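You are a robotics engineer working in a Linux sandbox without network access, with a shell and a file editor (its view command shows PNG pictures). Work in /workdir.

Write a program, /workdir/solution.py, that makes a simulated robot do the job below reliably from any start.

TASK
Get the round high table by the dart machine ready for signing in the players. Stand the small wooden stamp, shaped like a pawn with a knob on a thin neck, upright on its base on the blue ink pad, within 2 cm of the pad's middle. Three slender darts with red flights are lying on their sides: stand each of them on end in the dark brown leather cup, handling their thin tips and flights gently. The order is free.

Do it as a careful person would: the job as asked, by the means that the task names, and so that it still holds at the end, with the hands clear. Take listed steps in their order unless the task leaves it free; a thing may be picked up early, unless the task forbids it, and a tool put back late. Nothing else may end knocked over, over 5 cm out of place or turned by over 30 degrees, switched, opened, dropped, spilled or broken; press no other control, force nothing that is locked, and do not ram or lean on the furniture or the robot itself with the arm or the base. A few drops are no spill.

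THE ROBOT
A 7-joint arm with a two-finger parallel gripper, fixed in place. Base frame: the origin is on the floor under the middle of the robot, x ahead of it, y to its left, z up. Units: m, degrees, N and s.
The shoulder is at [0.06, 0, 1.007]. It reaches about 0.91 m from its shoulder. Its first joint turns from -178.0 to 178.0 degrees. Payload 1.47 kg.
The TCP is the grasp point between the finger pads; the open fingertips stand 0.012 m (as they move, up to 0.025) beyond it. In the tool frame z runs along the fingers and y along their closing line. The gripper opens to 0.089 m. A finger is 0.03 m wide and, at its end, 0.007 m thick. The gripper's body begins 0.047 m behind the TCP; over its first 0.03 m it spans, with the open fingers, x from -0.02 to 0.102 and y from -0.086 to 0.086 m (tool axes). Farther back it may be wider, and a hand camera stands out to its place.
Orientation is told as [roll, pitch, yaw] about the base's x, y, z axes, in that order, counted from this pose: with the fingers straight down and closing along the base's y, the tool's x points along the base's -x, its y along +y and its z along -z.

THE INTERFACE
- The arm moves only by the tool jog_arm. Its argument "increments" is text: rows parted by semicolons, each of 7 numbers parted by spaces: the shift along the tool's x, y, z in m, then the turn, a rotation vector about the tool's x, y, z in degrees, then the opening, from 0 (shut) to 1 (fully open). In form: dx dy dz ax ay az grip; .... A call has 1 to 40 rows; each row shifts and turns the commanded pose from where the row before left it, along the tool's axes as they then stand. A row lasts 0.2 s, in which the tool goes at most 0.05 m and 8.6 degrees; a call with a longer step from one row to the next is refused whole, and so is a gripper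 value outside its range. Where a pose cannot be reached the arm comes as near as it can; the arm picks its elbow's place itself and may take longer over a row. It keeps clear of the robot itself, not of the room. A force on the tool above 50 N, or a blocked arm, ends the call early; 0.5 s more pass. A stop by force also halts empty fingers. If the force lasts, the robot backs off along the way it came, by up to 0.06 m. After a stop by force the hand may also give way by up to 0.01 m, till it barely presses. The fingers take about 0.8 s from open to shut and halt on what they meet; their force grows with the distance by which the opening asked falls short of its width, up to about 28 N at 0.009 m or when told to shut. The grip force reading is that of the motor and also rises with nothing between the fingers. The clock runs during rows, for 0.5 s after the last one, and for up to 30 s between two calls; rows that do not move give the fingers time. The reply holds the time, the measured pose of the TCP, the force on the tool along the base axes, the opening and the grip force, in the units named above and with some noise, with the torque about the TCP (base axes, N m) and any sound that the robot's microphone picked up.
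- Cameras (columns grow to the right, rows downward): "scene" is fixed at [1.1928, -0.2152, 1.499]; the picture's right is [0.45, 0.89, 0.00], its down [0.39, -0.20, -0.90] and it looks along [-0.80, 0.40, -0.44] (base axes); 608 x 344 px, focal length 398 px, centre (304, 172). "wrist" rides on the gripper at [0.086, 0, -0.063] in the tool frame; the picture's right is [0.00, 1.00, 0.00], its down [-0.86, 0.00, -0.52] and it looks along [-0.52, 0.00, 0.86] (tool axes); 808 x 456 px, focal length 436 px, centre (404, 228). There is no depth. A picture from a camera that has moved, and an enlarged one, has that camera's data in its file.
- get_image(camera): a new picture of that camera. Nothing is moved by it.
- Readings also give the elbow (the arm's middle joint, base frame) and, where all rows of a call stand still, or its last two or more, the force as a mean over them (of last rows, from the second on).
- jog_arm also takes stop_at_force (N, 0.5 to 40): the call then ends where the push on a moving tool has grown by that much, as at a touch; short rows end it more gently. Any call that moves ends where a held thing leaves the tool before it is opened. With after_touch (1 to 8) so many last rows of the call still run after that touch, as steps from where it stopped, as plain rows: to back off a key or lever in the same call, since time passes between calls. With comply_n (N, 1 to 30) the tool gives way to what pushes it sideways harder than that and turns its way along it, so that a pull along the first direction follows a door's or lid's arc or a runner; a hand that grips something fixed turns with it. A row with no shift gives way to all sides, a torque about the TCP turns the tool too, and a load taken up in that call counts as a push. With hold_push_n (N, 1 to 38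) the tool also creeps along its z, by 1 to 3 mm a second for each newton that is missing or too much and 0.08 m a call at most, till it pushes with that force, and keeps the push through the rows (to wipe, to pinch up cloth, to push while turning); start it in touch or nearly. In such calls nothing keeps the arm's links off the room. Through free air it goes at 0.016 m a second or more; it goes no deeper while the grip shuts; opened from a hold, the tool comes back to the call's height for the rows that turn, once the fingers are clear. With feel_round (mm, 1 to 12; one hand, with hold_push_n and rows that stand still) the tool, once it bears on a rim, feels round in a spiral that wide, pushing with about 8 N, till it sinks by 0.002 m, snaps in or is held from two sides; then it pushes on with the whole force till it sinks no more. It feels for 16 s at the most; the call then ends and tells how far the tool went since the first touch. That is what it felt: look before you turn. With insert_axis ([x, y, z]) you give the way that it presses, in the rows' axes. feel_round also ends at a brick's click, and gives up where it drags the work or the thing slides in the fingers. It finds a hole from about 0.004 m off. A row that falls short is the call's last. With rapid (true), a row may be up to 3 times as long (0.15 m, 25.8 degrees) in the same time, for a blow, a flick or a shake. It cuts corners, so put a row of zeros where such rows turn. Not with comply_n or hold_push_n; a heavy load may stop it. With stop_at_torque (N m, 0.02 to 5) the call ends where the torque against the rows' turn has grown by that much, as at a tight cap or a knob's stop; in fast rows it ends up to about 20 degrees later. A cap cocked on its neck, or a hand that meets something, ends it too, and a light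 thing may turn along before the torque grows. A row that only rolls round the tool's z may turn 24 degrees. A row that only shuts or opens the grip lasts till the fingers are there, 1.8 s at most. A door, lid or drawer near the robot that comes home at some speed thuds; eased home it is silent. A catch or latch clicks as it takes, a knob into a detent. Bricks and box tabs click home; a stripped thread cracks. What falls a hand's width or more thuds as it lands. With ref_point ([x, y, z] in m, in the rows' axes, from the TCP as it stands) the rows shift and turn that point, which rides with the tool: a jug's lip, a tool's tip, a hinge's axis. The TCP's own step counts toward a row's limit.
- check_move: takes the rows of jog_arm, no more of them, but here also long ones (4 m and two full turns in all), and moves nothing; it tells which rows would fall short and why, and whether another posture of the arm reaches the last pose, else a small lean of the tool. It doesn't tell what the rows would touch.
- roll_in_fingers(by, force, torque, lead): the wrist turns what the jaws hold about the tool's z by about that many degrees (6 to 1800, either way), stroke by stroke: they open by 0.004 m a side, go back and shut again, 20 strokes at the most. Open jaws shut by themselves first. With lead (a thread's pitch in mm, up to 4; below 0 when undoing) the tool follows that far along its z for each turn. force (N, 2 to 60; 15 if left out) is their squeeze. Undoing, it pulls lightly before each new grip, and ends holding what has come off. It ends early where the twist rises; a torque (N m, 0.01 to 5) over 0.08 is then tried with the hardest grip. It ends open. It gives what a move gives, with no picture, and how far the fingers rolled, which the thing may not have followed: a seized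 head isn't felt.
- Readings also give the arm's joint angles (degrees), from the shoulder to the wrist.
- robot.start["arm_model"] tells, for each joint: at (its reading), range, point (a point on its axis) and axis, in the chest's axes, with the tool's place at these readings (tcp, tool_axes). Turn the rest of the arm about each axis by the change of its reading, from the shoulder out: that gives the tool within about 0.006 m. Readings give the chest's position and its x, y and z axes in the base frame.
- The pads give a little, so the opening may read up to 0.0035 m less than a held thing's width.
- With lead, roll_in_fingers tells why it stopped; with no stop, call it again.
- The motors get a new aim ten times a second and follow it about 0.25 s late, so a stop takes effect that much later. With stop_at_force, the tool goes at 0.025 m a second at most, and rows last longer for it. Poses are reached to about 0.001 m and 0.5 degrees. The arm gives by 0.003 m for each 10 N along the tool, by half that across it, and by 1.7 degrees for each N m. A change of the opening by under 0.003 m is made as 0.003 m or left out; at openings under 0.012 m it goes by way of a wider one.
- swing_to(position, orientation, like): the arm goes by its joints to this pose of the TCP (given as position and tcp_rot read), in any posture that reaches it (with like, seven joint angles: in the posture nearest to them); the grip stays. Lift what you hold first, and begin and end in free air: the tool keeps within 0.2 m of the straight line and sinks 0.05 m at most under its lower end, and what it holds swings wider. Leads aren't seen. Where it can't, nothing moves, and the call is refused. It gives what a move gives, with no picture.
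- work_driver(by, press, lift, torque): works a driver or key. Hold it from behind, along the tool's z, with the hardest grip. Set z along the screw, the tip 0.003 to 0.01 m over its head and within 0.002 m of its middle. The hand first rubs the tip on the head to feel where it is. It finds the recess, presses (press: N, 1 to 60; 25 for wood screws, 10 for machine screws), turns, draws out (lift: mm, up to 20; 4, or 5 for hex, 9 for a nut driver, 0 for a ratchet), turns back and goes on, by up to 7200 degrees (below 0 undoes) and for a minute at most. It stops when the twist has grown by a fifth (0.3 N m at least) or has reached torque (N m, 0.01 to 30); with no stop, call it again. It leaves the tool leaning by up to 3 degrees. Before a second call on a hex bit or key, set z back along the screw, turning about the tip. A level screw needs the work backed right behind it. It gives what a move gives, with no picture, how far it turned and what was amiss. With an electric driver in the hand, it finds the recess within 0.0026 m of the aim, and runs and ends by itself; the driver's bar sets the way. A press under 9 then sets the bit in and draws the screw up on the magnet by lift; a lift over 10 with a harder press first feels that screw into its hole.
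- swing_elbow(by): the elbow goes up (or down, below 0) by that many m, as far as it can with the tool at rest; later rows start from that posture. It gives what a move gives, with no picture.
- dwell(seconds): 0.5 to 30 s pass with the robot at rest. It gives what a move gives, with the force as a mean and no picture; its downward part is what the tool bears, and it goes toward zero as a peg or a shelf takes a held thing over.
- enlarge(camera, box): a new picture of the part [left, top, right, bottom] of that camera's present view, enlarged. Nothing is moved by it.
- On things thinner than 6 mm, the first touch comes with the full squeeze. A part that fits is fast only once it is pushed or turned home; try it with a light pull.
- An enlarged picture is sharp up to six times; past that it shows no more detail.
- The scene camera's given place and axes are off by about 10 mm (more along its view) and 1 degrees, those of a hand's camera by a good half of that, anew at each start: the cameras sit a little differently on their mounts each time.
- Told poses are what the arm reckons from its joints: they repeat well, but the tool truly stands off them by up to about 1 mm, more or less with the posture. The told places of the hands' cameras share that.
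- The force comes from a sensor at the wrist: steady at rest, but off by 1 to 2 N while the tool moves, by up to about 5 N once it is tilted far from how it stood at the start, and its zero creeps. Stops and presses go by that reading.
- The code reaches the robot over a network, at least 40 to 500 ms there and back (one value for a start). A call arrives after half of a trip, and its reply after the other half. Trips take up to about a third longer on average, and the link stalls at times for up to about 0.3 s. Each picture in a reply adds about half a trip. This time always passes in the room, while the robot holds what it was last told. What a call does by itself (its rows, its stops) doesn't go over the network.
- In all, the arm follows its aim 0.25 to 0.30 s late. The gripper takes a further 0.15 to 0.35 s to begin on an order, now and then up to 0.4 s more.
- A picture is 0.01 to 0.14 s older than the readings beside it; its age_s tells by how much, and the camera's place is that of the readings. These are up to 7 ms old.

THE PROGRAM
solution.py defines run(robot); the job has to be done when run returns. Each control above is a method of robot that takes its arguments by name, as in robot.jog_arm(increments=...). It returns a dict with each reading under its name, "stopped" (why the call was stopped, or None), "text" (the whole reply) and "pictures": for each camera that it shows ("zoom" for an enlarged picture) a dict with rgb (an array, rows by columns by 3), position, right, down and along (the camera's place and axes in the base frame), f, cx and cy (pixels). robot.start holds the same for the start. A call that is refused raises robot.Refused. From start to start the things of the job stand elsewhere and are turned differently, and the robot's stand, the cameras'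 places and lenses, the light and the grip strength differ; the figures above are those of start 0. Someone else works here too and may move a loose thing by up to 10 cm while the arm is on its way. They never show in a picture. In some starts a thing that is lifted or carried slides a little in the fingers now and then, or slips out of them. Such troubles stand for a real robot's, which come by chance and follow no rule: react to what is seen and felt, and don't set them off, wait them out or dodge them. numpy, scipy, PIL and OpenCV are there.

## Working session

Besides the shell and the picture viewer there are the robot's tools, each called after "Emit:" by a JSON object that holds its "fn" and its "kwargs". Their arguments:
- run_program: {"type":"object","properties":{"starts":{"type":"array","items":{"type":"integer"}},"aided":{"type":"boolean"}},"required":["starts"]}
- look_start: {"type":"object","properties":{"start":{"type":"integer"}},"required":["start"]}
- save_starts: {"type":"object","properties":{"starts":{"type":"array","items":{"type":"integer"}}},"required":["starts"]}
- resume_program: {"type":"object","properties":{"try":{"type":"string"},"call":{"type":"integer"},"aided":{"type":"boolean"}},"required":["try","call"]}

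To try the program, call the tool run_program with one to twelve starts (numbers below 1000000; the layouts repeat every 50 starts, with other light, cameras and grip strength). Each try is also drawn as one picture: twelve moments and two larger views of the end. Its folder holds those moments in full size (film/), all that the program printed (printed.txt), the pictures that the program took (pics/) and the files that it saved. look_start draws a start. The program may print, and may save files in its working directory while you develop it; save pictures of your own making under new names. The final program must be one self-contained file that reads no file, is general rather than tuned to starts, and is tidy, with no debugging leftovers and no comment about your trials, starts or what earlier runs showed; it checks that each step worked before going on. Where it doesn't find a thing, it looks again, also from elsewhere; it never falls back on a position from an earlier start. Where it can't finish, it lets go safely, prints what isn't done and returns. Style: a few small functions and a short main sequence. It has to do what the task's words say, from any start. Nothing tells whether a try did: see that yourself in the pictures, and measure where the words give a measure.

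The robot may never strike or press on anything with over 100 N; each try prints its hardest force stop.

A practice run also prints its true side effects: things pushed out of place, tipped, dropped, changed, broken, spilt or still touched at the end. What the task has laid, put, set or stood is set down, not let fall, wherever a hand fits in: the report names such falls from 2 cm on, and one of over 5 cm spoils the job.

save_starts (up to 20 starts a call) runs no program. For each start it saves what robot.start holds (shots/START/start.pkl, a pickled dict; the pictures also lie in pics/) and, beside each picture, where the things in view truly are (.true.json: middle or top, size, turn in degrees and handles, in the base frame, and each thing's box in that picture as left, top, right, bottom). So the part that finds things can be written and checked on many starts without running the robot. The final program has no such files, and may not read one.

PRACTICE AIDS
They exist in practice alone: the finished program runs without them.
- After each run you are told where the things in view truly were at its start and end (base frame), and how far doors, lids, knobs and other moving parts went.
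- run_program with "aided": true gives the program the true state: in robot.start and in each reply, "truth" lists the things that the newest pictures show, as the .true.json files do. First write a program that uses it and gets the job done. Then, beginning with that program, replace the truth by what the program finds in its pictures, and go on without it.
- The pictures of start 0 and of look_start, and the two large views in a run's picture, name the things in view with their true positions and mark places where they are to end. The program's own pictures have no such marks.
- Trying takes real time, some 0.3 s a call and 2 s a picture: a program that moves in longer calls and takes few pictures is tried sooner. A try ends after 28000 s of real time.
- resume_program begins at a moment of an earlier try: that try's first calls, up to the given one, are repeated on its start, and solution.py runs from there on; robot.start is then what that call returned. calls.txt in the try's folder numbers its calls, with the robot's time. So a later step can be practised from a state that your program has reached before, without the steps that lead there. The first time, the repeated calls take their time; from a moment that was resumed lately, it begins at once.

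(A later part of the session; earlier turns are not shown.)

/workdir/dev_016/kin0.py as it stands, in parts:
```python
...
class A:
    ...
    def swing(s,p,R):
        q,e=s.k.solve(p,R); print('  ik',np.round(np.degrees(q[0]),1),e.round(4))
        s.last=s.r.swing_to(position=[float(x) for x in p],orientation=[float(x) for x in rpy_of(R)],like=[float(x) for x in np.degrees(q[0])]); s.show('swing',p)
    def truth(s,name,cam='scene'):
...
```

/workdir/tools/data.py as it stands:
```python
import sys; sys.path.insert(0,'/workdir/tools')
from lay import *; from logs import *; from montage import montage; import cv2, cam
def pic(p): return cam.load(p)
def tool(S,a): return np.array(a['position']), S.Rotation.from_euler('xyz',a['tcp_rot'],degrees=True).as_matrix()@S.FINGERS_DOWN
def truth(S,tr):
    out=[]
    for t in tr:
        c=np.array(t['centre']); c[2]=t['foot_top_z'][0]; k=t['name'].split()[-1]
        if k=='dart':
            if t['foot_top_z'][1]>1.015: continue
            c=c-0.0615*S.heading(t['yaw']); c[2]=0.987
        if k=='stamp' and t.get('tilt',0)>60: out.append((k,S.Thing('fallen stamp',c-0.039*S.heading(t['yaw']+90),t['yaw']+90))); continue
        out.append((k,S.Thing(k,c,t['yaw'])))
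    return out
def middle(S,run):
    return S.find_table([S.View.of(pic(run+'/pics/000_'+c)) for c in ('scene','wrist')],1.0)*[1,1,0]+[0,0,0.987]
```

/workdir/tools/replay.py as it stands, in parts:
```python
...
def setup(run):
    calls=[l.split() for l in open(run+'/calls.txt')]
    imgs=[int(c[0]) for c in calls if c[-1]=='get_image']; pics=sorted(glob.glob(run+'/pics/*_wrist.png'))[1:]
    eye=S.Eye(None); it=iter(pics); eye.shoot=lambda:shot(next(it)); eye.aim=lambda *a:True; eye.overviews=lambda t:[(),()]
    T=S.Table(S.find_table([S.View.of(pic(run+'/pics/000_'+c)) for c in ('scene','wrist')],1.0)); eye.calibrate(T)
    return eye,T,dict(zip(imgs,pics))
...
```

Emit:
{"fn": "run_program", "kwargs": {"starts": [942962,78959,852562,8013,645044,19234,521795,450393,697154,806483,547185,554679], "aided": false}}

```text
start 942962: the program ran to its end; ended at 852 s after 465 calls; force stops 0; side effects: none; picture: runs/017_start942962/film.png
truly, at the start (base frame, m): rubber stamp middle [0.535, 0.249, 1.026], turned -135.0 degrees; ink pad middle [0.602, 0.357, 0.994], turned -31.0 degrees; soft-tip dart middle [0.739, 0.27, 0.992], turned -53.0 degrees; dice cup middle [0.607, 0.053, 1.032], turned -96.0 degrees; soft-tip dart middle [0.686, 0.183, 0.992], turned -130.0 degrees; soft-tip dart middle [0.771, 0.104, 0.992], turned -54.0 degrees
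truly, at the end (base frame, m): rubber stamp middle [0.6, 0.358, 1.039], turned -152.0 degrees; ink pad middle [0.602, 0.357, 0.994], turned -31.0 degrees; soft-tip dart middle [0.739, 0.27, 0.992], turned -53.0 degrees; dice cup middle [0.607, 0.053, 1.032], turned -96.0 degrees; soft-tip dart middle [0.7, 0.18, 0.992], turned -180.0 degrees; soft-tip dart middle [0.628, 0.046, 1.051], turned -18.0 degrees; brass token middle [0.711, 0.429, 0.988], turned 109.0 degrees
Starting the step anew: the fingers missed the dart.
Starting the step anew: something is in the hand's way.
Starting the step anew: something is in the hand's way.
Starting the step anew: something is in the hand's way.
Starting the step anew: something is in the hand's way.
Starting the step anew: something is in the hand's way.
Starting the step anew: something is in the hand's way.
Starting the step anew: something is in the hand's way.
Starting the step anew: something is in the hand's way.
Starting the step anew: something is in the hand's way.
Starting the step anew: something is in the hand's way.
Starting the step anew: something is in the hand's way.
Starting the step anew: something is in the hand's way.
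Starting the step anew: something is in the hand's way.
Starting the step anew: something is in the hand's way.
Starting the step anew: something is in the hand's way.
Starting the step anew: something is in the hand's way.
Starting the step anew: something is in the hand's way.
Starting the step anew: something is in the hand's way.
Starting the step anew: something is in the hand's way.
Starting the step anew: something is in the hand's way.
Starting the step anew: something is in the hand's way.
Starting the step anew: something is in the hand's way.
Starting the step anew: something is in the hand's way.
Starting the step anew: something is in the hand's way.
Starting the step anew: something is in the hand's way.
Not done: 2 of the darts not seen to go into the cup

start 78959: the program ran to its end; ended at 396 s after 231 calls; force stops 0; side effects: none; picture: runs/017_start78959/film.png
truly, at the start (base frame, m): rubber stamp middle [0.537, 0.202, 1.026], turned -135.0 degrees; ink pad middle [0.493, 0.276, 0.994], turned 60.0 degrees; soft-tip dart middle [0.679, 0.227, 0.992], turned 14.0 degrees; dice cup middle [0.474, 0.089, 1.032], turned -107.0 degrees; soft-tip dart middle [0.621, 0.087, 0.992], turned 42.0 degrees; soft-tip dart middle [0.712, 0.037, 0.992], turned 60.0 degrees
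truly, at the end (base frame, m): rubber stamp middle [0.494, 0.276, 1.039], turned -120.0 degrees; ink pad middle [0.493, 0.277, 0.994], turned 60.0 degrees; soft-tip dart middle [0.446, 0.161, 1.052], turned 16.0 degrees; dice cup middle [0.428, 0.147, 1.032], turned -105.0 degrees; soft-tip dart middle [0.444, 0.13, 1.052], turned -44.0 degrees; soft-tip dart middle [0.442, 0.139, 1.052], turned -34.0 degrees; brass token middle [0.623, 0.34, 0.988], turned 109.0 degrees
Done.

start 852562: the program ran to its end; ended at 420 s after 234 calls; force stops 0; side effects: none; picture: runs/017_start852562/film.png
truly, at the start (base frame, m): rubber stamp middle [0.535, 0.249, 1.026], turned -135.0 degrees; ink pad middle [0.602, 0.357, 0.994], turned -31.0 degrees; soft-tip dart middle [0.739, 0.27, 0.992], turned -53.0 degrees; dice cup middle [0.607, 0.053, 1.032], turned -96.0 degrees; soft-tip dart middle [0.686, 0.183, 0.992], turned -130.0 degrees; soft-tip dart middle [0.771, 0.104, 0.992], turned -54.0 degrees
truly, at the end (base frame, m): rubber stamp middle [0.602, 0.356, 1.039], turned -152.0 degrees; ink pad middle [0.602, 0.357, 0.994], turned -31.0 degrees; soft-tip dart middle [0.62, 0.047, 1.051], turned -55.0 degrees; dice cup middle [0.608, 0.058, 1.032], turned -97.0 degrees; soft-tip dart middle [0.618, 0.037, 1.052], turned -73.0 degrees; soft-tip dart middle [0.631, 0.062, 1.051], turned -23.0 degrees
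Starting the step anew: the dart is no longer where it was.
Done.

start 8013: the program ran to its end; ended at 334 s after 197 calls; force stops 0; side effects: none; picture: runs/017_start8013/film.png
truly, at the start (base frame, m): rubber stamp middle [0.3, 0.771, 1.026], turned -90.0 degrees; ink pad middle [0.17, 0.644, 0.994], turned -8.0 degrees; soft-tip dart middle [0.439, 0.605, 0.992], turned 82.0 degrees; dice cup middle [0.163, 0.457, 1.032], turned -33.0 degrees; soft-tip dart middle [0.513, 0.633, 0.992], turned -85.0 degrees; soft-tip dart middle [0.557, 0.633, 0.992], turned -92.0 degrees
truly, at the end (base frame, m): rubber stamp middle [0.171, 0.642, 1.039], turned -9.0 degrees; ink pad middle [0.17, 0.644, 0.994], turned -8.0 degrees; soft-tip dart middle [0.174, 0.469, 1.052], turned 49.0 degrees; dice cup middle [0.164, 0.457, 1.032], turned -33.0 degrees; soft-tip dart middle [0.182, 0.444, 1.051], turned -27.0 degrees; soft-tip dart middle [0.18, 0.476, 1.052], turned 41.0 degrees
Starting the step anew: the held thing left the fingers.
Done.

start 645044: the program ran to its end; ended at 506 s after 280 calls; force stops 0; side effects: none; picture: runs/017_start645044/film.png
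truly, at the start (base frame, m): rubber stamp middle [0.509, 0.174, 1.026], turned -135.0 degrees; ink pad middle [0.504, 0.349, 0.994], turned -77.0 degrees; soft-tip dart middle [0.605, 0.248, 0.992], turned -51.0 degrees; dice cup middle [0.501, 0.037, 1.032], turned -57.0 degrees; soft-tip dart middle [0.614, 0.111, 0.992], turned -130.0 degrees; soft-tip dart middle [0.732, 0.197, 0.992], turned -131.0 degrees
truly, at the end (base frame, m): rubber stamp middle [0.504, 0.348, 1.039], turned -107.0 degrees; ink pad middle [0.504, 0.349, 0.994], turned -77.0 degrees; soft-tip dart middle [0.513, 0.017, 1.052], turned -53.0 degrees; dice cup middle [0.501, 0.037, 1.032], turned -57.0 degrees; soft-tip dart middle [0.522, 0.046, 1.052], turned 5.0 degrees; soft-tip dart middle [0.511, 0.025, 1.051], turned -55.0 degrees; brass token middle [0.639, 0.356, 0.988], turned 109.0 degrees
Starting the step anew: the fingers missed the dart.
Starting the step anew: the held thing left the fingers.
Done.

start 19234: the program ran to its end; ended at 346 s after 206 calls; force stops 0; side effects: none; picture: runs/017_start19234/film.png
truly, at the start (base frame, m): rubber stamp middle [0.501, 0.25, 1.026], turned -135.0 degrees; ink pad middle [0.515, 0.383, 0.994], turned 58.0 degrees; soft-tip dart middle [0.782, 0.315, 0.992], turned 26.0 degrees; dice cup middle [0.419, 0.187, 1.032], turned -27.0 degrees; soft-tip dart middle [0.673, 0.17, 0.992], turned -130.0 degrees; soft-tip dart middle [0.777, 0.101, 0.992], turned -134.0 degrees
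truly, at the end (base frame, m): rubber stamp middle [0.514, 0.383, 1.039], turned -122.0 degrees; ink pad middle [0.515, 0.383, 0.994], turned 58.0 degrees; soft-tip dart middle [0.433, 0.177, 1.052], turned -33.0 degrees; dice cup middle [0.419, 0.186, 1.032], turned -25.0 degrees; soft-tip dart middle [0.434, 0.169, 1.05], turned 7.0 degrees; soft-tip dart middle [0.438, 0.198, 1.051], turned 18.0 degrees
Starting the step anew: the dart is no longer where it was.
Done.

start 521795: the program ran to its end; ended at 509 s after 297 calls; force stops 0; side effects: none; picture: runs/017_start521795/film.png
truly, at the start (base frame, m): rubber stamp middle [0.477, 0.311, 1.026], turned -135.0 degrees; ink pad middle [0.66, 0.361, 0.994], turned -147.0 degrees; soft-tip dart middle [0.57, 0.252, 0.992], turned 88.0 degrees; dice cup middle [0.36, 0.241, 1.032], turned 155.0 degrees; soft-tip dart middle [0.64, 0.187, 0.992], turned 56.0 degrees; soft-tip dart middle [0.729, 0.122, 0.992], turned 69.0 degrees
truly, at the end (base frame, m): rubber stamp middle [0.659, 0.362, 1.039], turned -146.0 degrees; ink pad middle [0.66, 0.361, 0.994], turned -147.0 degrees; soft-tip dart middle [0.382, 0.231, 1.052], turned -7.0 degrees; dice cup middle [0.361, 0.241, 1.032], turned 155.0 degrees; soft-tip dart middle [0.375, 0.26, 1.052], turned 42.0 degrees; soft-tip dart middle [0.379, 0.239, 1.052], turned -5.0 degrees
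Starting the step anew: the held thing left the fingers.
Starting the step anew: the held thing left the fingers.
Done.

start 450393: the program ran to its end; ended at 403 s after 212 calls; force stops 0; side effects: none; picture: runs/017_start450393/film.png
truly, at the start (base frame, m): rubber stamp middle [0.61, 0.257, 1.026], turned 135.0 degrees; ink pad middle [0.658, 0.339, 0.994], turned -145.0 degrees; soft-tip dart middle [0.571, 0.181, 0.992], turned 108.0 degrees; dice cup middle [0.404, 0.37, 1.032], turned -8.0 degrees; soft-tip dart middle [0.644, 0.02, 0.992], turned -51.0 degrees; soft-tip dart middle [0.484, 0.039, 0.992], turned -24.0 degrees
truly, at the end (base frame, m): rubber stamp middle [0.658, 0.339, 1.039], turned 155.0 degrees; ink pad middle [0.658, 0.339, 0.994], turned -145.0 degrees; soft-tip dart middle [0.383, 0.381, 1.051], turned 127.0 degrees; dice cup middle [0.403, 0.37, 1.032], turned -9.0 degrees; soft-tip dart middle [0.392, 0.383, 1.052], turned 137.0 degrees; soft-tip dart middle [0.415, 0.389, 1.051], turned 79.0 degrees
Starting the step anew: the dart is no longer where it was.
Done.

start 697154: the program ran to its end; ended at 354 s after 213 calls; force stops 0; side effects: none; picture: runs/017_start697154/film.png
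truly, at the start (base frame, m): rubber stamp middle [0.547, 0.374, 1.026], turned -135.0 degrees; ink pad middle [0.505, 0.443, 0.994], turned -135.0 degrees; soft-tip dart middle [0.543, 0.282, 0.992], turned -132.0 degrees; dice cup middle [0.491, 0.081, 1.032], turned -42.0 degrees; soft-tip dart middle [0.671, 0.347, 0.992], turned 61.0 degrees; soft-tip dart middle [0.721, 0.288, 0.992], turned -142.0 degrees
truly, at the end (base frame, m): rubber stamp middle [0.504, 0.443, 1.039], turned -135.0 degrees; ink pad middle [0.505, 0.443, 0.994], turned -135.0 degrees; soft-tip dart middle [0.501, 0.056, 1.052], turned -76.0 degrees; dice cup middle [0.491, 0.081, 1.032], turned -42.0 degrees; soft-tip dart middle [0.511, 0.091, 1.051], turned 25.0 degrees; soft-tip dart middle [0.5, 0.064, 1.052], turned -74.0 degrees; brass token middle [0.6, 0.495, 0.988], turned 109.0 degrees
Starting the step anew: the fingers missed the dart.
Done.

start 806483: the program ran to its end; ended at 415 s after 232 calls; force stops 0; side effects: none; picture: runs/017_start806483/film.png
truly, at the start (base frame, m): rubber stamp middle [0.634, 0.385, 1.026], turned 180.0 degrees; ink pad middle [0.488, 0.405, 0.994], turned 168.0 degrees; soft-tip dart middle [0.64, 0.21, 0.992], turned -168.0 degrees; dice cup middle [0.404, 0.19, 1.032], turned 171.0 degrees; soft-tip dart middle [0.737, 0.135, 0.992], turned 91.0 degrees; soft-tip dart middle [0.678, 0.016, 0.992], turned 166.0 degrees
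truly, at the end (base frame, m): rubber stamp middle [0.489, 0.405, 1.039], turned 168.0 degrees; ink pad middle [0.488, 0.405, 0.994], turned 168.0 degrees; soft-tip dart middle [0.422, 0.205, 1.052], turned 49.0 degrees; dice cup middle [0.404, 0.19, 1.032], turned 171.0 degrees; soft-tip dart middle [0.396, 0.203, 1.052], turned 125.0 degrees; soft-tip dart middle [0.392, 0.212, 1.052], turned 118.0 degrees
Starting the step anew: the dart is no longer where it was.
Done.

start 547185: the program ran to its end; ended at 433 s after 204 calls; force stops 0; side effects: none; picture: runs/017_start547185/film.png
truly, at the start (base frame, m): rubber stamp middle [0.525, 0.383, 1.026], turned -135.0 degrees; ink pad middle [0.487, 0.46, 0.994], turned -135.0 degrees; soft-tip dart middle [0.525, 0.299, 0.992], turned -132.0 degrees; dice cup middle [0.501, 0.101, 1.032], turned -146.0 degrees; soft-tip dart middle [0.557, 0.267, 0.992], turned -130.0 degrees; soft-tip dart middle [0.717, 0.257, 0.992], turned 62.0 degrees
truly, at the end (base frame, m): rubber stamp middle [0.487, 0.46, 1.039], turned -135.0 degrees; ink pad middle [0.487, 0.46, 0.994], turned -135.0 degrees; soft-tip dart middle [0.517, 0.083, 1.052], turned -33.0 degrees; dice cup middle [0.501, 0.1, 1.032], turned -146.0 degrees; soft-tip dart middle [0.519, 0.115, 1.052], turned 32.0 degrees; soft-tip dart middle [0.511, 0.091, 1.052], turned -44.0 degrees
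Starting the step anew: the dart is no longer where it was.
Done.

start 554679: the program ran to its end; ended at 325 s after 175 calls; force stops 0; side effects: none; picture: runs/017_start554679/film.png
truly, at the start (base frame, m): rubber stamp middle [0.509, 0.441, 1.026], turned -135.0 degrees; ink pad middle [0.525, 0.355, 0.994], turned -135.0 degrees; soft-tip dart middle [0.664, 0.329, 0.992], turned 98.0 degrees; dice cup middle [0.457, 0.21, 1.032], turned -92.0 degrees; soft-tip dart middle [0.594, 0.162, 0.992], turned -130.0 degrees; soft-tip dart middle [0.625, 0.131, 0.992], turned -137.0 degrees
truly, at the end (base frame, m): rubber stamp middle [0.525, 0.355, 1.039], turned -135.0 degrees; ink pad middle [0.525, 0.355, 0.994], turned -135.0 degrees; soft-tip dart middle [0.468, 0.201, 1.052], turned -42.0 degrees; dice cup middle [0.458, 0.21, 1.032], turned -92.0 degrees; soft-tip dart middle [0.475, 0.194, 1.052], turned -31.0 degrees; soft-tip dart middle [0.475, 0.225, 1.051], turned 25.0 degrees; brass token middle [0.619, 0.407, 0.988], turned 109.0 degrees
Done.
```

```bash
cd /workdir && tail -36 runs/017_start942962/calls.txt | tr '\n' ';' | sed 's/ s / /g; s/swing_to/sw/g; s/jog_arm/jog/g; s/get_image/IMG/g'; echo; python3 tools/replay.py runs/017_start942962 $(grep get_image runs/017_start942962/calls.txt | tail -6 | cut -d' ' -f1)
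```

```text
430 785.5 sw;431 785.9 IMG;432 789.7 sw;433 790.0 IMG;434 793.9 sw;435 794.3 IMG;436 798.7 sw;437 800.3 jog;438 800.6 IMG;439 802.2 jog;440 804.1 sw;441 805.8 jog;442 806.1 IMG;443 809.9 sw;444 810.2 IMG;445 814.1 sw;446 814.4 IMG;447 818.6 sw;448 818.9 IMG;449 823.3 sw;450 825.2 jog;451 825.5 IMG;452 827.1 jog;453 829.0 sw;454 830.9 jog;455 831.2 IMG;456 835.1 sw;457 835.4 IMG;458 839.1 sw;459 839.5 IMG;460 843.9 sw;461 844.2 IMG;462 848.5 sw;463 850.1 jog;464 850.5 IMG;465 852.1 jog;
[-0.0028004   0.00312325 -0.00265941  0.00400379  0.00082199 -0.00089585] [0.592      0.24       0.98718613]
451 pad [0.601 0.356 0.987] 149 0.46
451 dart [0.761 0.181 0.987] 181 0.32
451 dart [0.703 0.32  0.987] 306 0.53
451 stamp [0.599 0.357 1.   ] 32 0.49
451 token [0.71  0.428 0.987] 2 0.85
455 cup [0.606 0.053 0.987] 5 0.5
455 pad [0.599 0.358 0.987] 149 0.77
455 stamp [0.599 0.359 1.   ] 30 0.97
457 pad [0.601 0.355 0.987] 149 0.79
457 dart [0.763 0.18  0.987] 180 0.47
457 dart [0.701 0.319 0.987] 308 0.47
457 stamp [0.598 0.359 1.   ] 29 0.45
457 token [0.711 0.428 0.987] -1 0.52
459 pad [0.602 0.357 0.987] 150 0.28
459 dart [0.703 0.32  0.987] 307 0.55
459 dart [0.763 0.18  0.987] 180 0.49
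459 stamp [0.601 0.358 1.   ] 28 0.25
459 token [0.711 0.429 0.987] -1 0.39
461 cup [0.609 0.053 0.987] 0 0.25
461 dart [0.761 0.182 0.987] 181 0.42
464 pad [0.6   0.357 0.987] 149 0.46
464 dart [0.761 0.181 0.987] 180 0.32
464 dart [0.702 0.321 0.987] 306 0.53
464 stamp [0.599 0.357 1.   ] 32 0.49
464 token [0.71  0.428 0.987] -7 0.84
```

View /workdir/view/m.png

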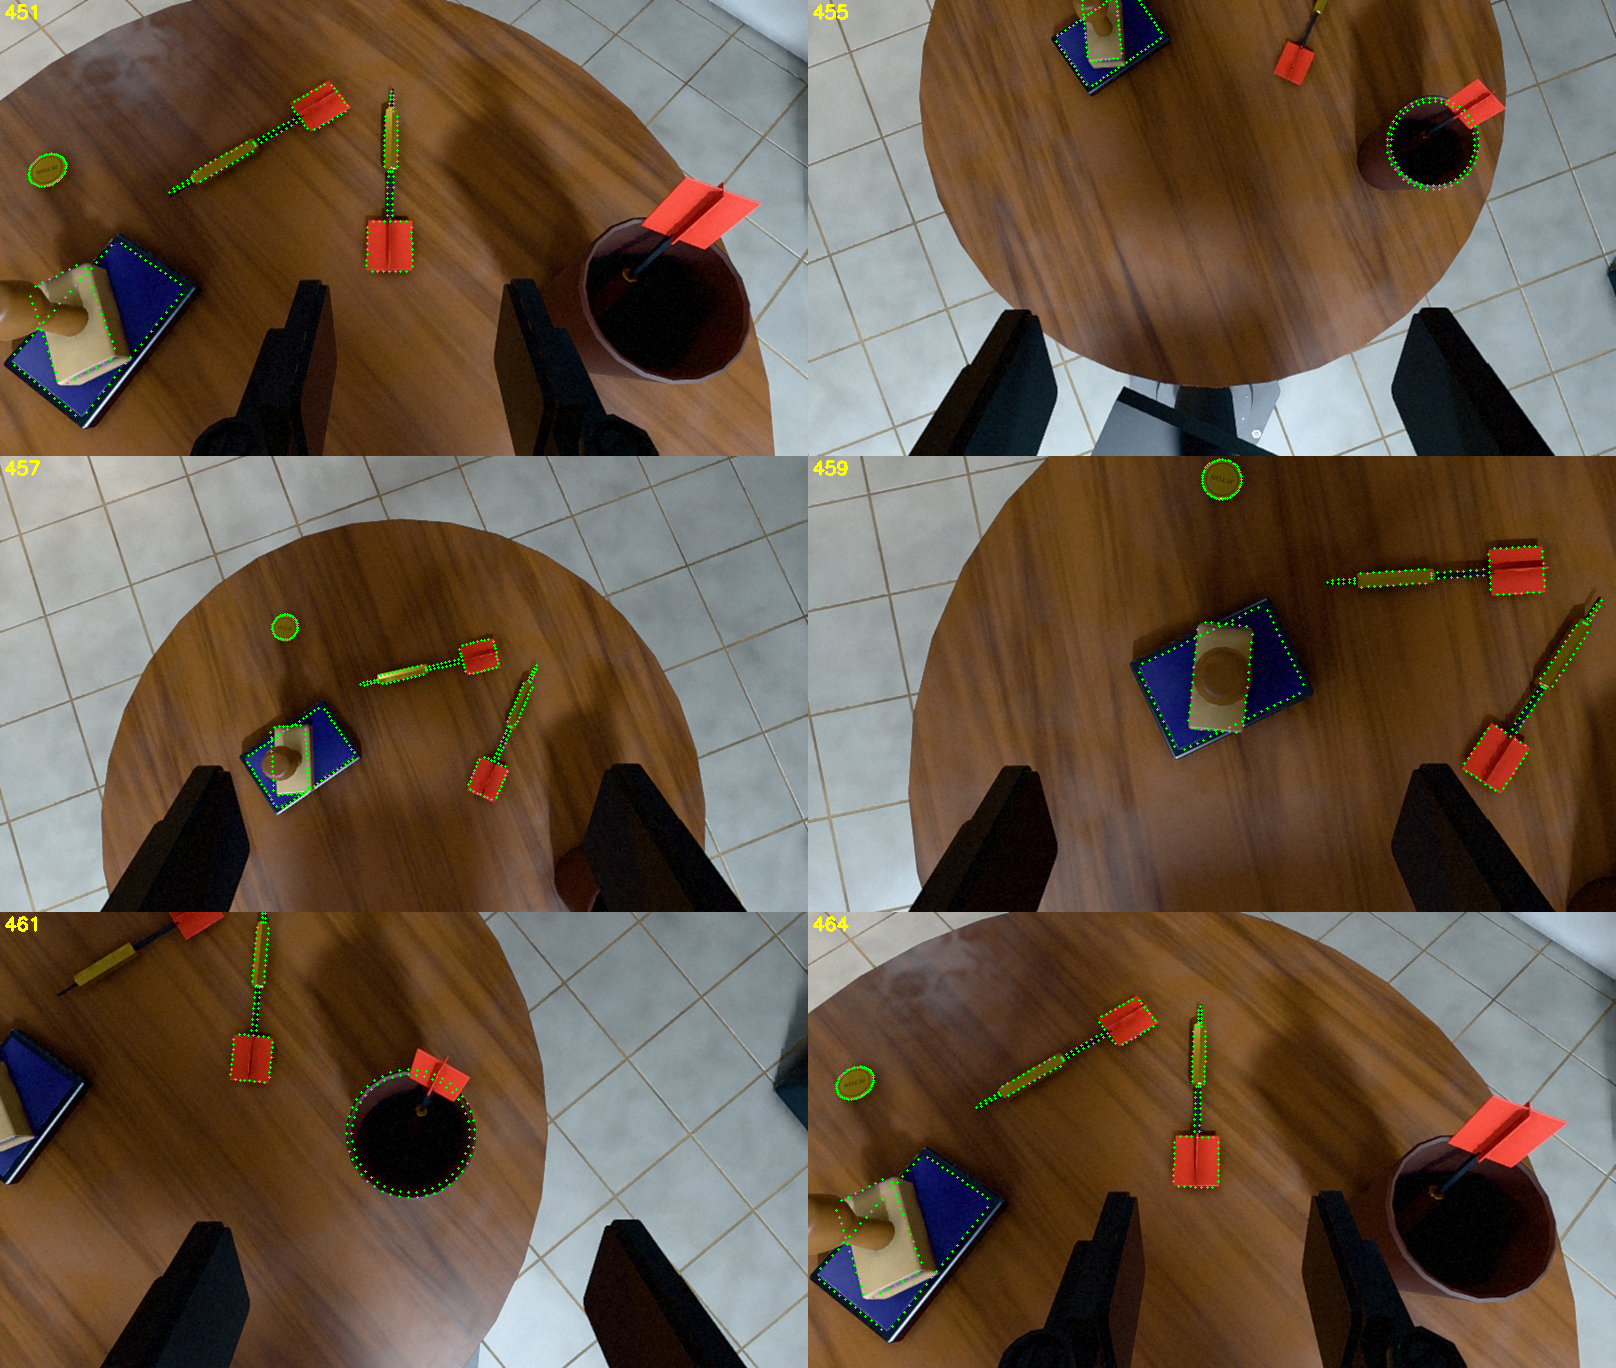

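```bash
cd /workdir; md5sum solution.py; wc -l solution.py; cat dev/p5_job.py
```

```text
c394ea3a46bb2498edc04b008d5354da  solution.py
1124 solution.py


# ---------------------------------------------------------------- taking a thing

SPARE = 0.004  # room that every planned pose keeps


def low_corner(rot):
    """From the TCP to the lowest corner of the fingers, on their middle plane."""
    return FINGER_END * rot[..., 2] - FINGER_HALF * np.sign(rot[..., 2:, 0].round(3)) * rot[..., 0]


def approach(arm, position, rot, wide, narrow):
    """Stages on the way to a grip: high and near, both with a free view of the thing, just above it, and there."""
    near = position + 0.04 * UP - 0.08 * rot[..., 2] * [1, 1, 0]
    high = near + 0.11 * UP + 0.05 * inward(arm, position)
    return [(high, rot, wide), (near, rot, wide), (position + 0.012 * UP, rot, narrow), (position, rot, narrow)]


def cheapest(cost, spare):
    """Index of the cheapest way that has room, wider room counting for it; None if there is none."""
    cost = np.where(spare > SPARE, cost - 400 * spare.clip(0, 0.02), np.inf)
    return cost.argmin() if np.isfinite(cost.min()) else None


def close_in(arm, eye, table, thing, pose, wide, narrow):
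    """Comes down to just above a grip, measuring the thing twice on the way. `pose` gives the grip for the thing."""
    high = approach(arm, *pose(), wide, narrow)[0]
    arm.travel(arm.model.solve(high[0][None], high[1][None])[0][0], table.posts())
    arm.jaws(wide)
    for stage in (1, 2):
        eye.confirm(table, thing)
        stages = approach(arm, *(part[None] for part in pose()), wide, narrow)[stage:]
        if arm.model.rate(stages, table.posts(thing))[1][0] < -0.002:
            raise Trouble("something is in the hand's way")
        arm.move(stages[0][0][0], stages[0][1][0], stages[0][2])


def lift(arm, table, thing, points):
    """Lifts a gripped thing, given by these points, away from what is next to it, and notes where it came from."""
    position, rot = arm.aim
    table.things.remove(thing)
    arm.load, arm.taken = (points - position) @ rot, (arm.posture, position, rot)
    ways = heading(bearing(inward(arm, position)) + np.array([0, 45, -45, 90, -90, 135, -135, 180]))
    spots = position + 0.025 * UP + 0.012 * ways
    q, reached = arm.model.refine(np.tile(arm.posture, (len(spots), 1)), spots, rot)
    room = arm.model.room(q, arm.reading["opening"], table.posts(), arm.load).clip(None, 0.02).round(3)
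    arm.move(spots[np.where(reached, room, -1).argmax()], step=0.008)


def put_back(arm, table):
    """Sets the held thing down where it was taken or, if there is no way there, on what is under it."""
    q, position, rot = arm.taken
    with suppress(Trouble):
        arm.travel(arm.model.refine(q[None], position[None] + 0.025 * UP, rot[None])[0][0], table.posts())
    if arm.load is not None:
        arm.feel(np.append(arm.aim[0][:2], position[2] - 0.01))
        arm.let_go(arm.reading["opening"] + 0.014)


# ---------------------------------------------------------------- the stamp

ROUND_KNOB, OVER_PAD = 0.06, 0.035  # the opening; the height from which the stamp is lowered by feel


def stamp_pose(stamp):
    """The middle of the stamp's sole, and its axes: x along the base, z toward the knob."""
    if stamp.shape == "stamp":
        return stamp.place, stamp.axes
    return stamp.place + STAMP_BASE[1][1] * UP, turn(UP, stamp.yaw + 90) @ turn(heading(0), 90)


def knob_pose(stamp, rot):
    """Poses with the knob well between the fingers, which stay above what the stamp rests on."""
    sole, axes = stamp_pose(stamp)
    knob, corner = sole + KNOB_HEIGHT * axes[:, 2], low_corner(rot)
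    toward_corner = np.maximum(-0.2, 1 + (knob[2] - stamp.place[2] - 0.003) / corner[..., 2:])
    return knob - toward_corner * corner, rot


def pad_ways(arm, table, stamp, position, rot):
    """For a stamp taken in this pose: places above the pad, postures there with the pad in view, the best one."""
    askew, (sole, axes) = np.arange(0, 360, 15.0), stamp_pose(stamp)
    load = (sole + box_points(*STAMP_BASE) @ axes.T - position) @ rot
    motion = turn(UP, table.pad.yaw + askew) @ axes.T
    goal, rot = table.pad.place + PAD_HEIGHT * UP + motion @ (position - sole), motion @ rot
    above = goal + OVER_PAD * UP
    spots = goal, goal - 0.05 * rot[..., 2], above, above - 0.04 * rot[..., 0] * [1, 1, 0]
    q, spare = arm.model.rate([(spot, rot, ROUND_KNOB) for spot in spots], table.posts(stamp, table.pad), load)
    return above, q, cheapest(0.3 * np.abs(wrapped(askew, 180)) + 8 * np.abs(q - arm.posture).sum(1), spare)


def knob_grip(arm, table):
    """Tool axes in which the knob can be taken and the stamp then stood on the pad."""
    stamp, neck = table.stamp, stamp_pose(table.stamp)[1][:, 2]
    azimuth, slant = np.array(list(product(stamp.yaw + np.arange(0.0, 360, 15), (0.0, 15, 30, 45, 55)))).T
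    rot = slanted(azimuth, slant)
    q, spare = arm.model.rate(approach(arm, *knob_pose(stamp, rot), FULL_OPENING, ROUND_KNOB), table.posts(stamp))
    askew = np.abs(rot[:, :, 1] @ neck)
    spare[askew > 0.3] = -1  # a finger would meet the neck
    cost = 0.3 * np.abs(slant - 15) + 4 * np.abs(q[:, 6]) + 40 * (rot[:, :, 2] @ neck > -0.6) + 60 * askew
    while (best := cheapest(cost, spare)) is not None:
        if pad_ways(arm, table, stamp, *knob_pose(stamp, rot[best]))[2] is not None:
            return rot[best]
        spare[best] = -1
    return None


def take_stamp(arm, eye, table, stamp, rot):
    close_in(arm, eye, table, stamp, lambda: knob_pose(stamp, rot), FULL_OPENING, ROUND_KNOB)
    arm.feel(*knob_pose(stamp, rot))
    if not 0.02 < arm.jaws(0.0) < 0.034:
        arm.jaws(ROUND_KNOB)
        raise Trouble("the fingers missed the stamp's knob")
    sole, axes = stamp_pose(stamp)
    lift(arm, table, stamp, sole + box_points(*STAMP_BASE) @ axes.T)


def set_stamp_on_pad(arm, eye, table, stamp):
    pad, place = table.pad, table.pad.place
    above, q, best = pad_ways(arm, table, stamp, *arm.taken[1:])
    if best is None:
        raise Trouble("the pad is out of reach")
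    arm.travel(q[best], table.posts())
    eye.confirm(table, pad)
    arm.move(above[best] + pad.place - place, step=0.012)
    if not arm.feel(arm.aim[0] - (OVER_PAD + 0.018) * UP, force=2.5):
        raise Trouble("the stamp met no pad")
    arm.let_go(ROUND_KNOB)
    table.things.append(Thing("stamp", pad.place + PAD_HEIGHT * UP, pad.yaw))
    arm.draw_back(0.05)


def move_stamp(arm, eye, table):
    """Stands the stamp on the pad, if that is to do and can be done; tells whether it was."""
    stamp = table.stamp
    if None in (stamp, table.pad) or table.stamp_stands() or (rot := knob_grip(arm, table)) is None:
        return False
    take_stamp(arm, eye, table, stamp, rot)
    set_stamp_on_pad(arm, eye, table, stamp)
    return True


# ---------------------------------------------------------------- the darts

ON_SHAFT, ON_BARREL = 0.074, 0.030  # where the fingers' low corner meets a dart
LEAN = 12.0  # of a dart that is let go in the cup, away from the hand


def dart_pose(place, yaw, along, facing, slant):
    """Poses with the fingers on the table, astride a dart. They face its flight (0) or its tip (180), or nearly so."""
    rot = slanted(yaw + facing, slant)
    return place + np.asarray(along)[..., None] * heading(yaw) - low_corner(rot), rot


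def astride(facing):
    """Opening that takes in a dart which lies this much askew."""
    return NARROW + 0.035 * np.abs(np.tan(np.radians(facing)))


def squared(dart, along, facing):
    """Points on a dart's axis, from the barrel's front end on, once shut fingers have turned it their way."""
    from_grip = np.linspace(0, DART_END, 9) - np.asarray(along)[..., None]
    way = heading(dart.yaw + wrapped(facing, 180))
    return (dart.at(along) + DART_AXIS * UP)[..., None, :] + from_grip[..., None] * way[..., None, :]


def choose_dart_grip(arm, table, dart, alongs, skews, ends, slants, shove=0.0):
    """The least skewed grip (place along the dart, facing, slant) that has room, or None.

    As it turns, the dart may push no other thing farther than `shove`.
    """
    posts, widths = table.posts(dart), np.repeat([DART_AXIS, FLIGHT_HALF], [6, 3])
    least_gap = min(0.0, gap_to(posts[1:], squared(dart, 0.0, 0.0), widths)) - shove - 0.001
    for skew in skews:
        facings = {end + way * skew for end in ends for way in (1, -1)}
        along, facing, slant = np.array(list(product(alongs, facings, slants)), float).T
        pose = dart_pose(dart.place, dart.yaw, along, facing, slant)
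        q, spare = arm.model.rate(approach(arm, *pose, max(LOOKING, astride(skew)), astride(skew)), posts)
        spare[gap_to(posts[1:], squared(dart, along, facing), widths) < least_gap] = -1
        best = cheapest(1000 * np.abs(along - alongs[0]) + 0.2 * np.abs(slant - slants[0]) + 4 * np.abs(q[:, 6]), spare)
        if best is not None:
            return along[best], facing[best], slant[best]
    return None


def cup_grip(arm, table, dart):
    """A grip on the shaft with the fingers slanted toward the tip: only so do they fit into the cup's mouth."""
    return choose_dart_grip(arm, table, dart, alongs=[ON_SHAFT], skews=[0], ends=[180], slants=[50, 45])


def any_grip(arm, table, dart):
    """A grip on the barrel. Fingers that come askew turn the dart as they shut."""
    return choose_dart_grip(arm, table, dart, alongs=[ON_BARREL, 0.012, 0.062], skews=[0, 10, 20, 30, 45],
                            ends=[0, 180], slants=[20, 8, 30, 40, 50, 60])


def tight_grip(arm, table, dart):
    """For a dart close beside something: a grip at either end of barrel and shaft, with the hand leaning either way."""
    return choose_dart_grip(arm, table, dart, alongs=[0.005, 0.078, ON_BARREL], skews=[0, 15, 30, 45, 55],
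                            ends=[0, 180], slants=[20, 40, 60, -15, -30], shove=0.032)


def take_dart(arm, eye, table, dart, grip):
    """Returns the grip as it is once the fingers have squared the dart."""
    along, facing, slant = grip
    opening = astride(facing)
    close_in(arm, eye, table, dart, lambda: dart_pose(dart.place, dart.yaw, *grip), max(LOOKING, opening), opening)
    if not arm.feel(arm.aim[0] - 0.032 * UP):
        raise Trouble("the fingers met no table")
    if arm.opening > 0.03:  # the fingertips go forward as they shut
        arm.move(arm.aim[0] + 0.002 * UP)
    if not 0.002 < arm.jaws(0.0) < 0.012:
        eye.doubted.append(replace(dart))
        arm.jaws(NARROW)
        raise Trouble("the fingers missed the dart")
    axis = squared(dart, along, facing)
    axis[:, 2] = arm.position[2] + low_corner(arm.rot)[2] + DART_AXIS
    lift(arm, table, dart, axis)
    return along, facing - wrapped(facing, 180), slant


def free_spot(arm, table, grip):
    """Where to lay a held dart so that it is easily taken for the cup: the posture above it, and the dart there."""
    middles = level_grid(table.middle, TABLE_RADIUS, 0.03).reshape(-1, 3)
    middles, yaws = np.repeat(middles, 18, 0), np.tile(np.arange(0, 360, 20.0), len(middles))
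    places = middles - 0.05 * heading(yaws)
    outline = places[:, None] + np.linspace(TIP, DART_END, 9)[:, None] * heading(yaws)[:, None]
    posts = table.posts()
    free = (level_distance(outline, table.middle).max(1) < TABLE_RADIUS - 0.04) & (gap_to(posts[1:], outline) > 0.03)
    cost = level_distance(middles, arm.position) + 0.002 * np.abs(wrapped(yaws - bearing(inward(arm, middles))))
    order = np.flatnonzero(free)[cost[free].argsort()]
    for next_grip in ((ON_SHAFT, 180, 50), (ON_BARREL, 0, 8)):  # the second takes one more laying
        for some in np.array_split(order, len(order) // 100 + 1):
            position, rot = dart_pose(places[some], yaws[some], *grip)
            q, spare = arm.model.rate([(position, rot, NARROW), (position + 0.025 * UP, rot, NARROW)], posts)
            for nudge in (-0.015, 0.015):
                if (spare > 0.012).any():
                    again = dart_pose(places[some] + nudge * inward(arm, places[some]), yaws[some], *next_grip)
                    spare = np.minimum(spare, arm.model.rate(approach(arm, *again, LOOKING, NARROW), posts)[1])
            if (good := spare > 0.012).any():
                return q[good.argmax()], Thing("dart", places[some][good.argmax()], yaws[some][good.argmax()])
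    raise Trouble("there is no free spot to lay the dart on")


def lay_dart_anew(arm, table, grip):
    q, laid = free_spot(arm, table, grip)
    arm.travel(q, table.posts())
    arm.feel(arm.aim[0] - 0.035 * UP)
    arm.let_go(NARROW)
    table.things.append(laid)
    arm.move(arm.aim[0] + 0.025 * UP)


def cup_stages(table, load, azimuth):
    """Stages that bring a held dart into the cup from each azimuth, how far in it ends, how far off the bottom."""
    ahead, front, axis = heading(azimuth), load[0], unit(load[-1] - load[0])
    forward, aside = ahead @ table.flights.T, np.abs(heading(azimuth + 90) @ table.flights.T)
    in_lane = (aside < FLIGHT_HALF + 0.003) | (forward < -0.020)
    reach = np.minimum(0.021, np.where(in_lane, forward, 1).min(1, initial=1) - 0.007)
    foot = reach - (CUP_HEIGHT - CUP_FLOOR) * np.tan(np.radians(LEAN))
    upright = np.degrees(np.arctan2(-axis[0], -axis[2]))

    def pose(along, height, lean):
        rot = slanted(azimuth + 180, lean - upright)
        return table.cup.place + np.multiply(along, ahead.T).T + np.multiply.outer(height, UP) - rot @ front, rot

    position, rot = pose(foot, CUP_FLOOR, LEAN)
    near_rim = table.cup.place + CUP_HEIGHT * UP - (CUP_INSIDE - 0.0025) * ahead
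    overlap = FINGER_HALF + 0.002 - np.einsum("ni,ni->n", near_rim - position, rot[:, :, 0])
    gap = np.maximum(0.001, overlap / -rot[:, 2, 0])
    poses = [pose(-0.04, CUP_HEIGHT + 0.055, LEAN), pose(foot - 0.002, CUP_HEIGHT + 0.025, LEAN),
             pose(foot - 0.002, CUP_FLOOR + gap + 0.045, LEAN - 6), pose(foot, CUP_FLOOR + gap, LEAN)]
    return [(*p, NARROW) for p in poses], reach, gap


def choose_cup_side(arm, table):
    """The azimuth from which a held dart gets deepest into the cup, past the flights that stand there."""
    azimuth = np.arange(0.0, 360, 6)
    stages, reach, gap = cup_stages(table, arm.load, azimuth)
    q, spare = arm.model.rate(stages, table.posts(table.cup))
    usable = spare > 2 * SPARE
    cost = 4000 * gap - 2000 * reach + np.abs(q - arm.posture).sum(1)
    if len(table.flights) == 0:  # the first two lean 84 degrees apart, if they can, and the last goes between them
        cost += 30 * ~np.any([np.roll(usable, way * 7) & np.roll(usable, way * 14) for way in (1, -1)], axis=0)
    elif table.darts:
        apart = wrapped(azimuth - bearing(table.flights.mean(0)))
        between = np.round((azimuth - apart / 2) / 6).astype(int) % len(azimuth)
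        cost += 0.5 * np.abs(np.abs(apart) - 84) + 15 * ~usable[between]
    best = cheapest(cost, np.where(gap < 0.03, spare, -1))
    if best is None:
        raise Trouble("the hand cannot get a dart into the cup")
    return azimuth[best:best + 1]


def leave_cup(arm):
    """Lets the dart lean onto the wall and opens the fingers only as far as there is room for them."""
    arm.let_go(0.012)
    position, rot = arm.aim
    arm.move(position - 0.03 * rot[:, 2], step=0.008)
    arm.move(position - 0.05 * rot[:, 2] + 0.005 * UP, opening=0.04, step=0.005)
    arm.glide(position - 0.10 * rot[:, 2] + 0.03 * UP, opening=FULL_OPENING)


def stand_dart_in_cup(arm, eye, table):
    def stage(index):
        position, rot, _ = cup_stages(table, arm.load, azimuth)[0][index]
        return position[0], rot[0]

    azimuth = choose_cup_side(arm, table)
    arm.travel(arm.model.solve(*(part[None] for part in stage(0)))[0][0], table.posts())
    eye.confirm(table, table.cup)
    arm.move(*stage(1))
    eye.confirm(table, table.cup)
    if arm.feel(*stage(2), force=4.0, step=0.005):
        arm.move(*stage(1))
        raise Trouble("the dart met something at the cup's mouth")
    table.in_cup += 1
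    table.flights = np.vstack([table.flights, 0.03 * heading(azimuth)])
    try:
        arm.feel(*stage(3), force=1.5)
    finally:
        leave_cup(arm)


def move_a_dart(arm, eye, table, darts):
    """Puts one of these darts in the cup, or else lays one so that it can be; tells whether it could do either."""
    darts = sorted(darts, key=lambda dart: level_distance(dart.place, arm.model.shoulder))
    for choose, dart in product((cup_grip, any_grip, tight_grip), darts):
        if table.cup and (grip := choose(arm, table, dart)):
            grip = take_dart(arm, eye, table, dart, grip)
            if choose is cup_grip:
                stand_dart_in_cup(arm, eye, table)
            else:
                lay_dart_anew(arm, table, grip)
            return True
    return False


# ---------------------------------------------------------------- the job

MOST_STEPS = 30


def next_step(arm, eye, table):
    """First the darts that a full pad or cup would shut in, then the stamp, then the other darts."""
    goals = [thing.place for thing in (table.pad, table.cup) if thing]
    close = [dart for dart in table.darts if any(level_distance(goal, dart.at(ON_BARREL)) < 0.11 for goal in goals)]
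    if move_a_dart(arm, eye, table, close) or move_stamp(arm, eye, table) or move_a_dart(arm, eye, table, table.darts):
        return True
    eye.doubted += map(replace, table.darts)
    return False


def get_clear(arm, table):
    """Ends a step that went wrong with nothing in the hand, and the hand clear of the table."""
    with suppress(Trouble, arm.robot.Refused):
        if arm.load is not None:
            put_back(arm, table)
    with suppress(Trouble, arm.robot.Refused):
        arm.glide(arm.aim[0] + 0.05 * UP + 0.02 * inward(arm, arm.position))


def left_to_do(table):
    left = [] if table.stamp_stands() else ["the stamp was not seen to stand on the pad"]
    if darts := max(DARTS - table.in_cup, len(table.darts)):
        left.append(f"{darts} of the darts not seen to go into the cup")
    return left


def run(robot):
    """Looks and takes one step at a time, till nothing is left to do or no step can be taken."""
    arm = Arm(robot)
    eye, table = Eye(arm), Table(find_table(map(View.of, robot.start["pictures"].values()), HIGH_TABLE))
    idle = 0
    for _ in range(MOST_STEPS):
        try:
            if not eye.mount.any():
                eye.calibrate(table)
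            eye.survey(table)
            if not left_to_do(table):
                break
            idle = 0 if next_step(arm, eye, table) else idle + 1
            if idle == 2:
                break
        except (Trouble, robot.Refused) as trouble:
            print(f"Starting the step anew: {trouble}.")
            get_clear(arm, table)
    print("Not done: " + "; ".join(left_to_do(table)) if left_to_do(table) else "Done.")
```

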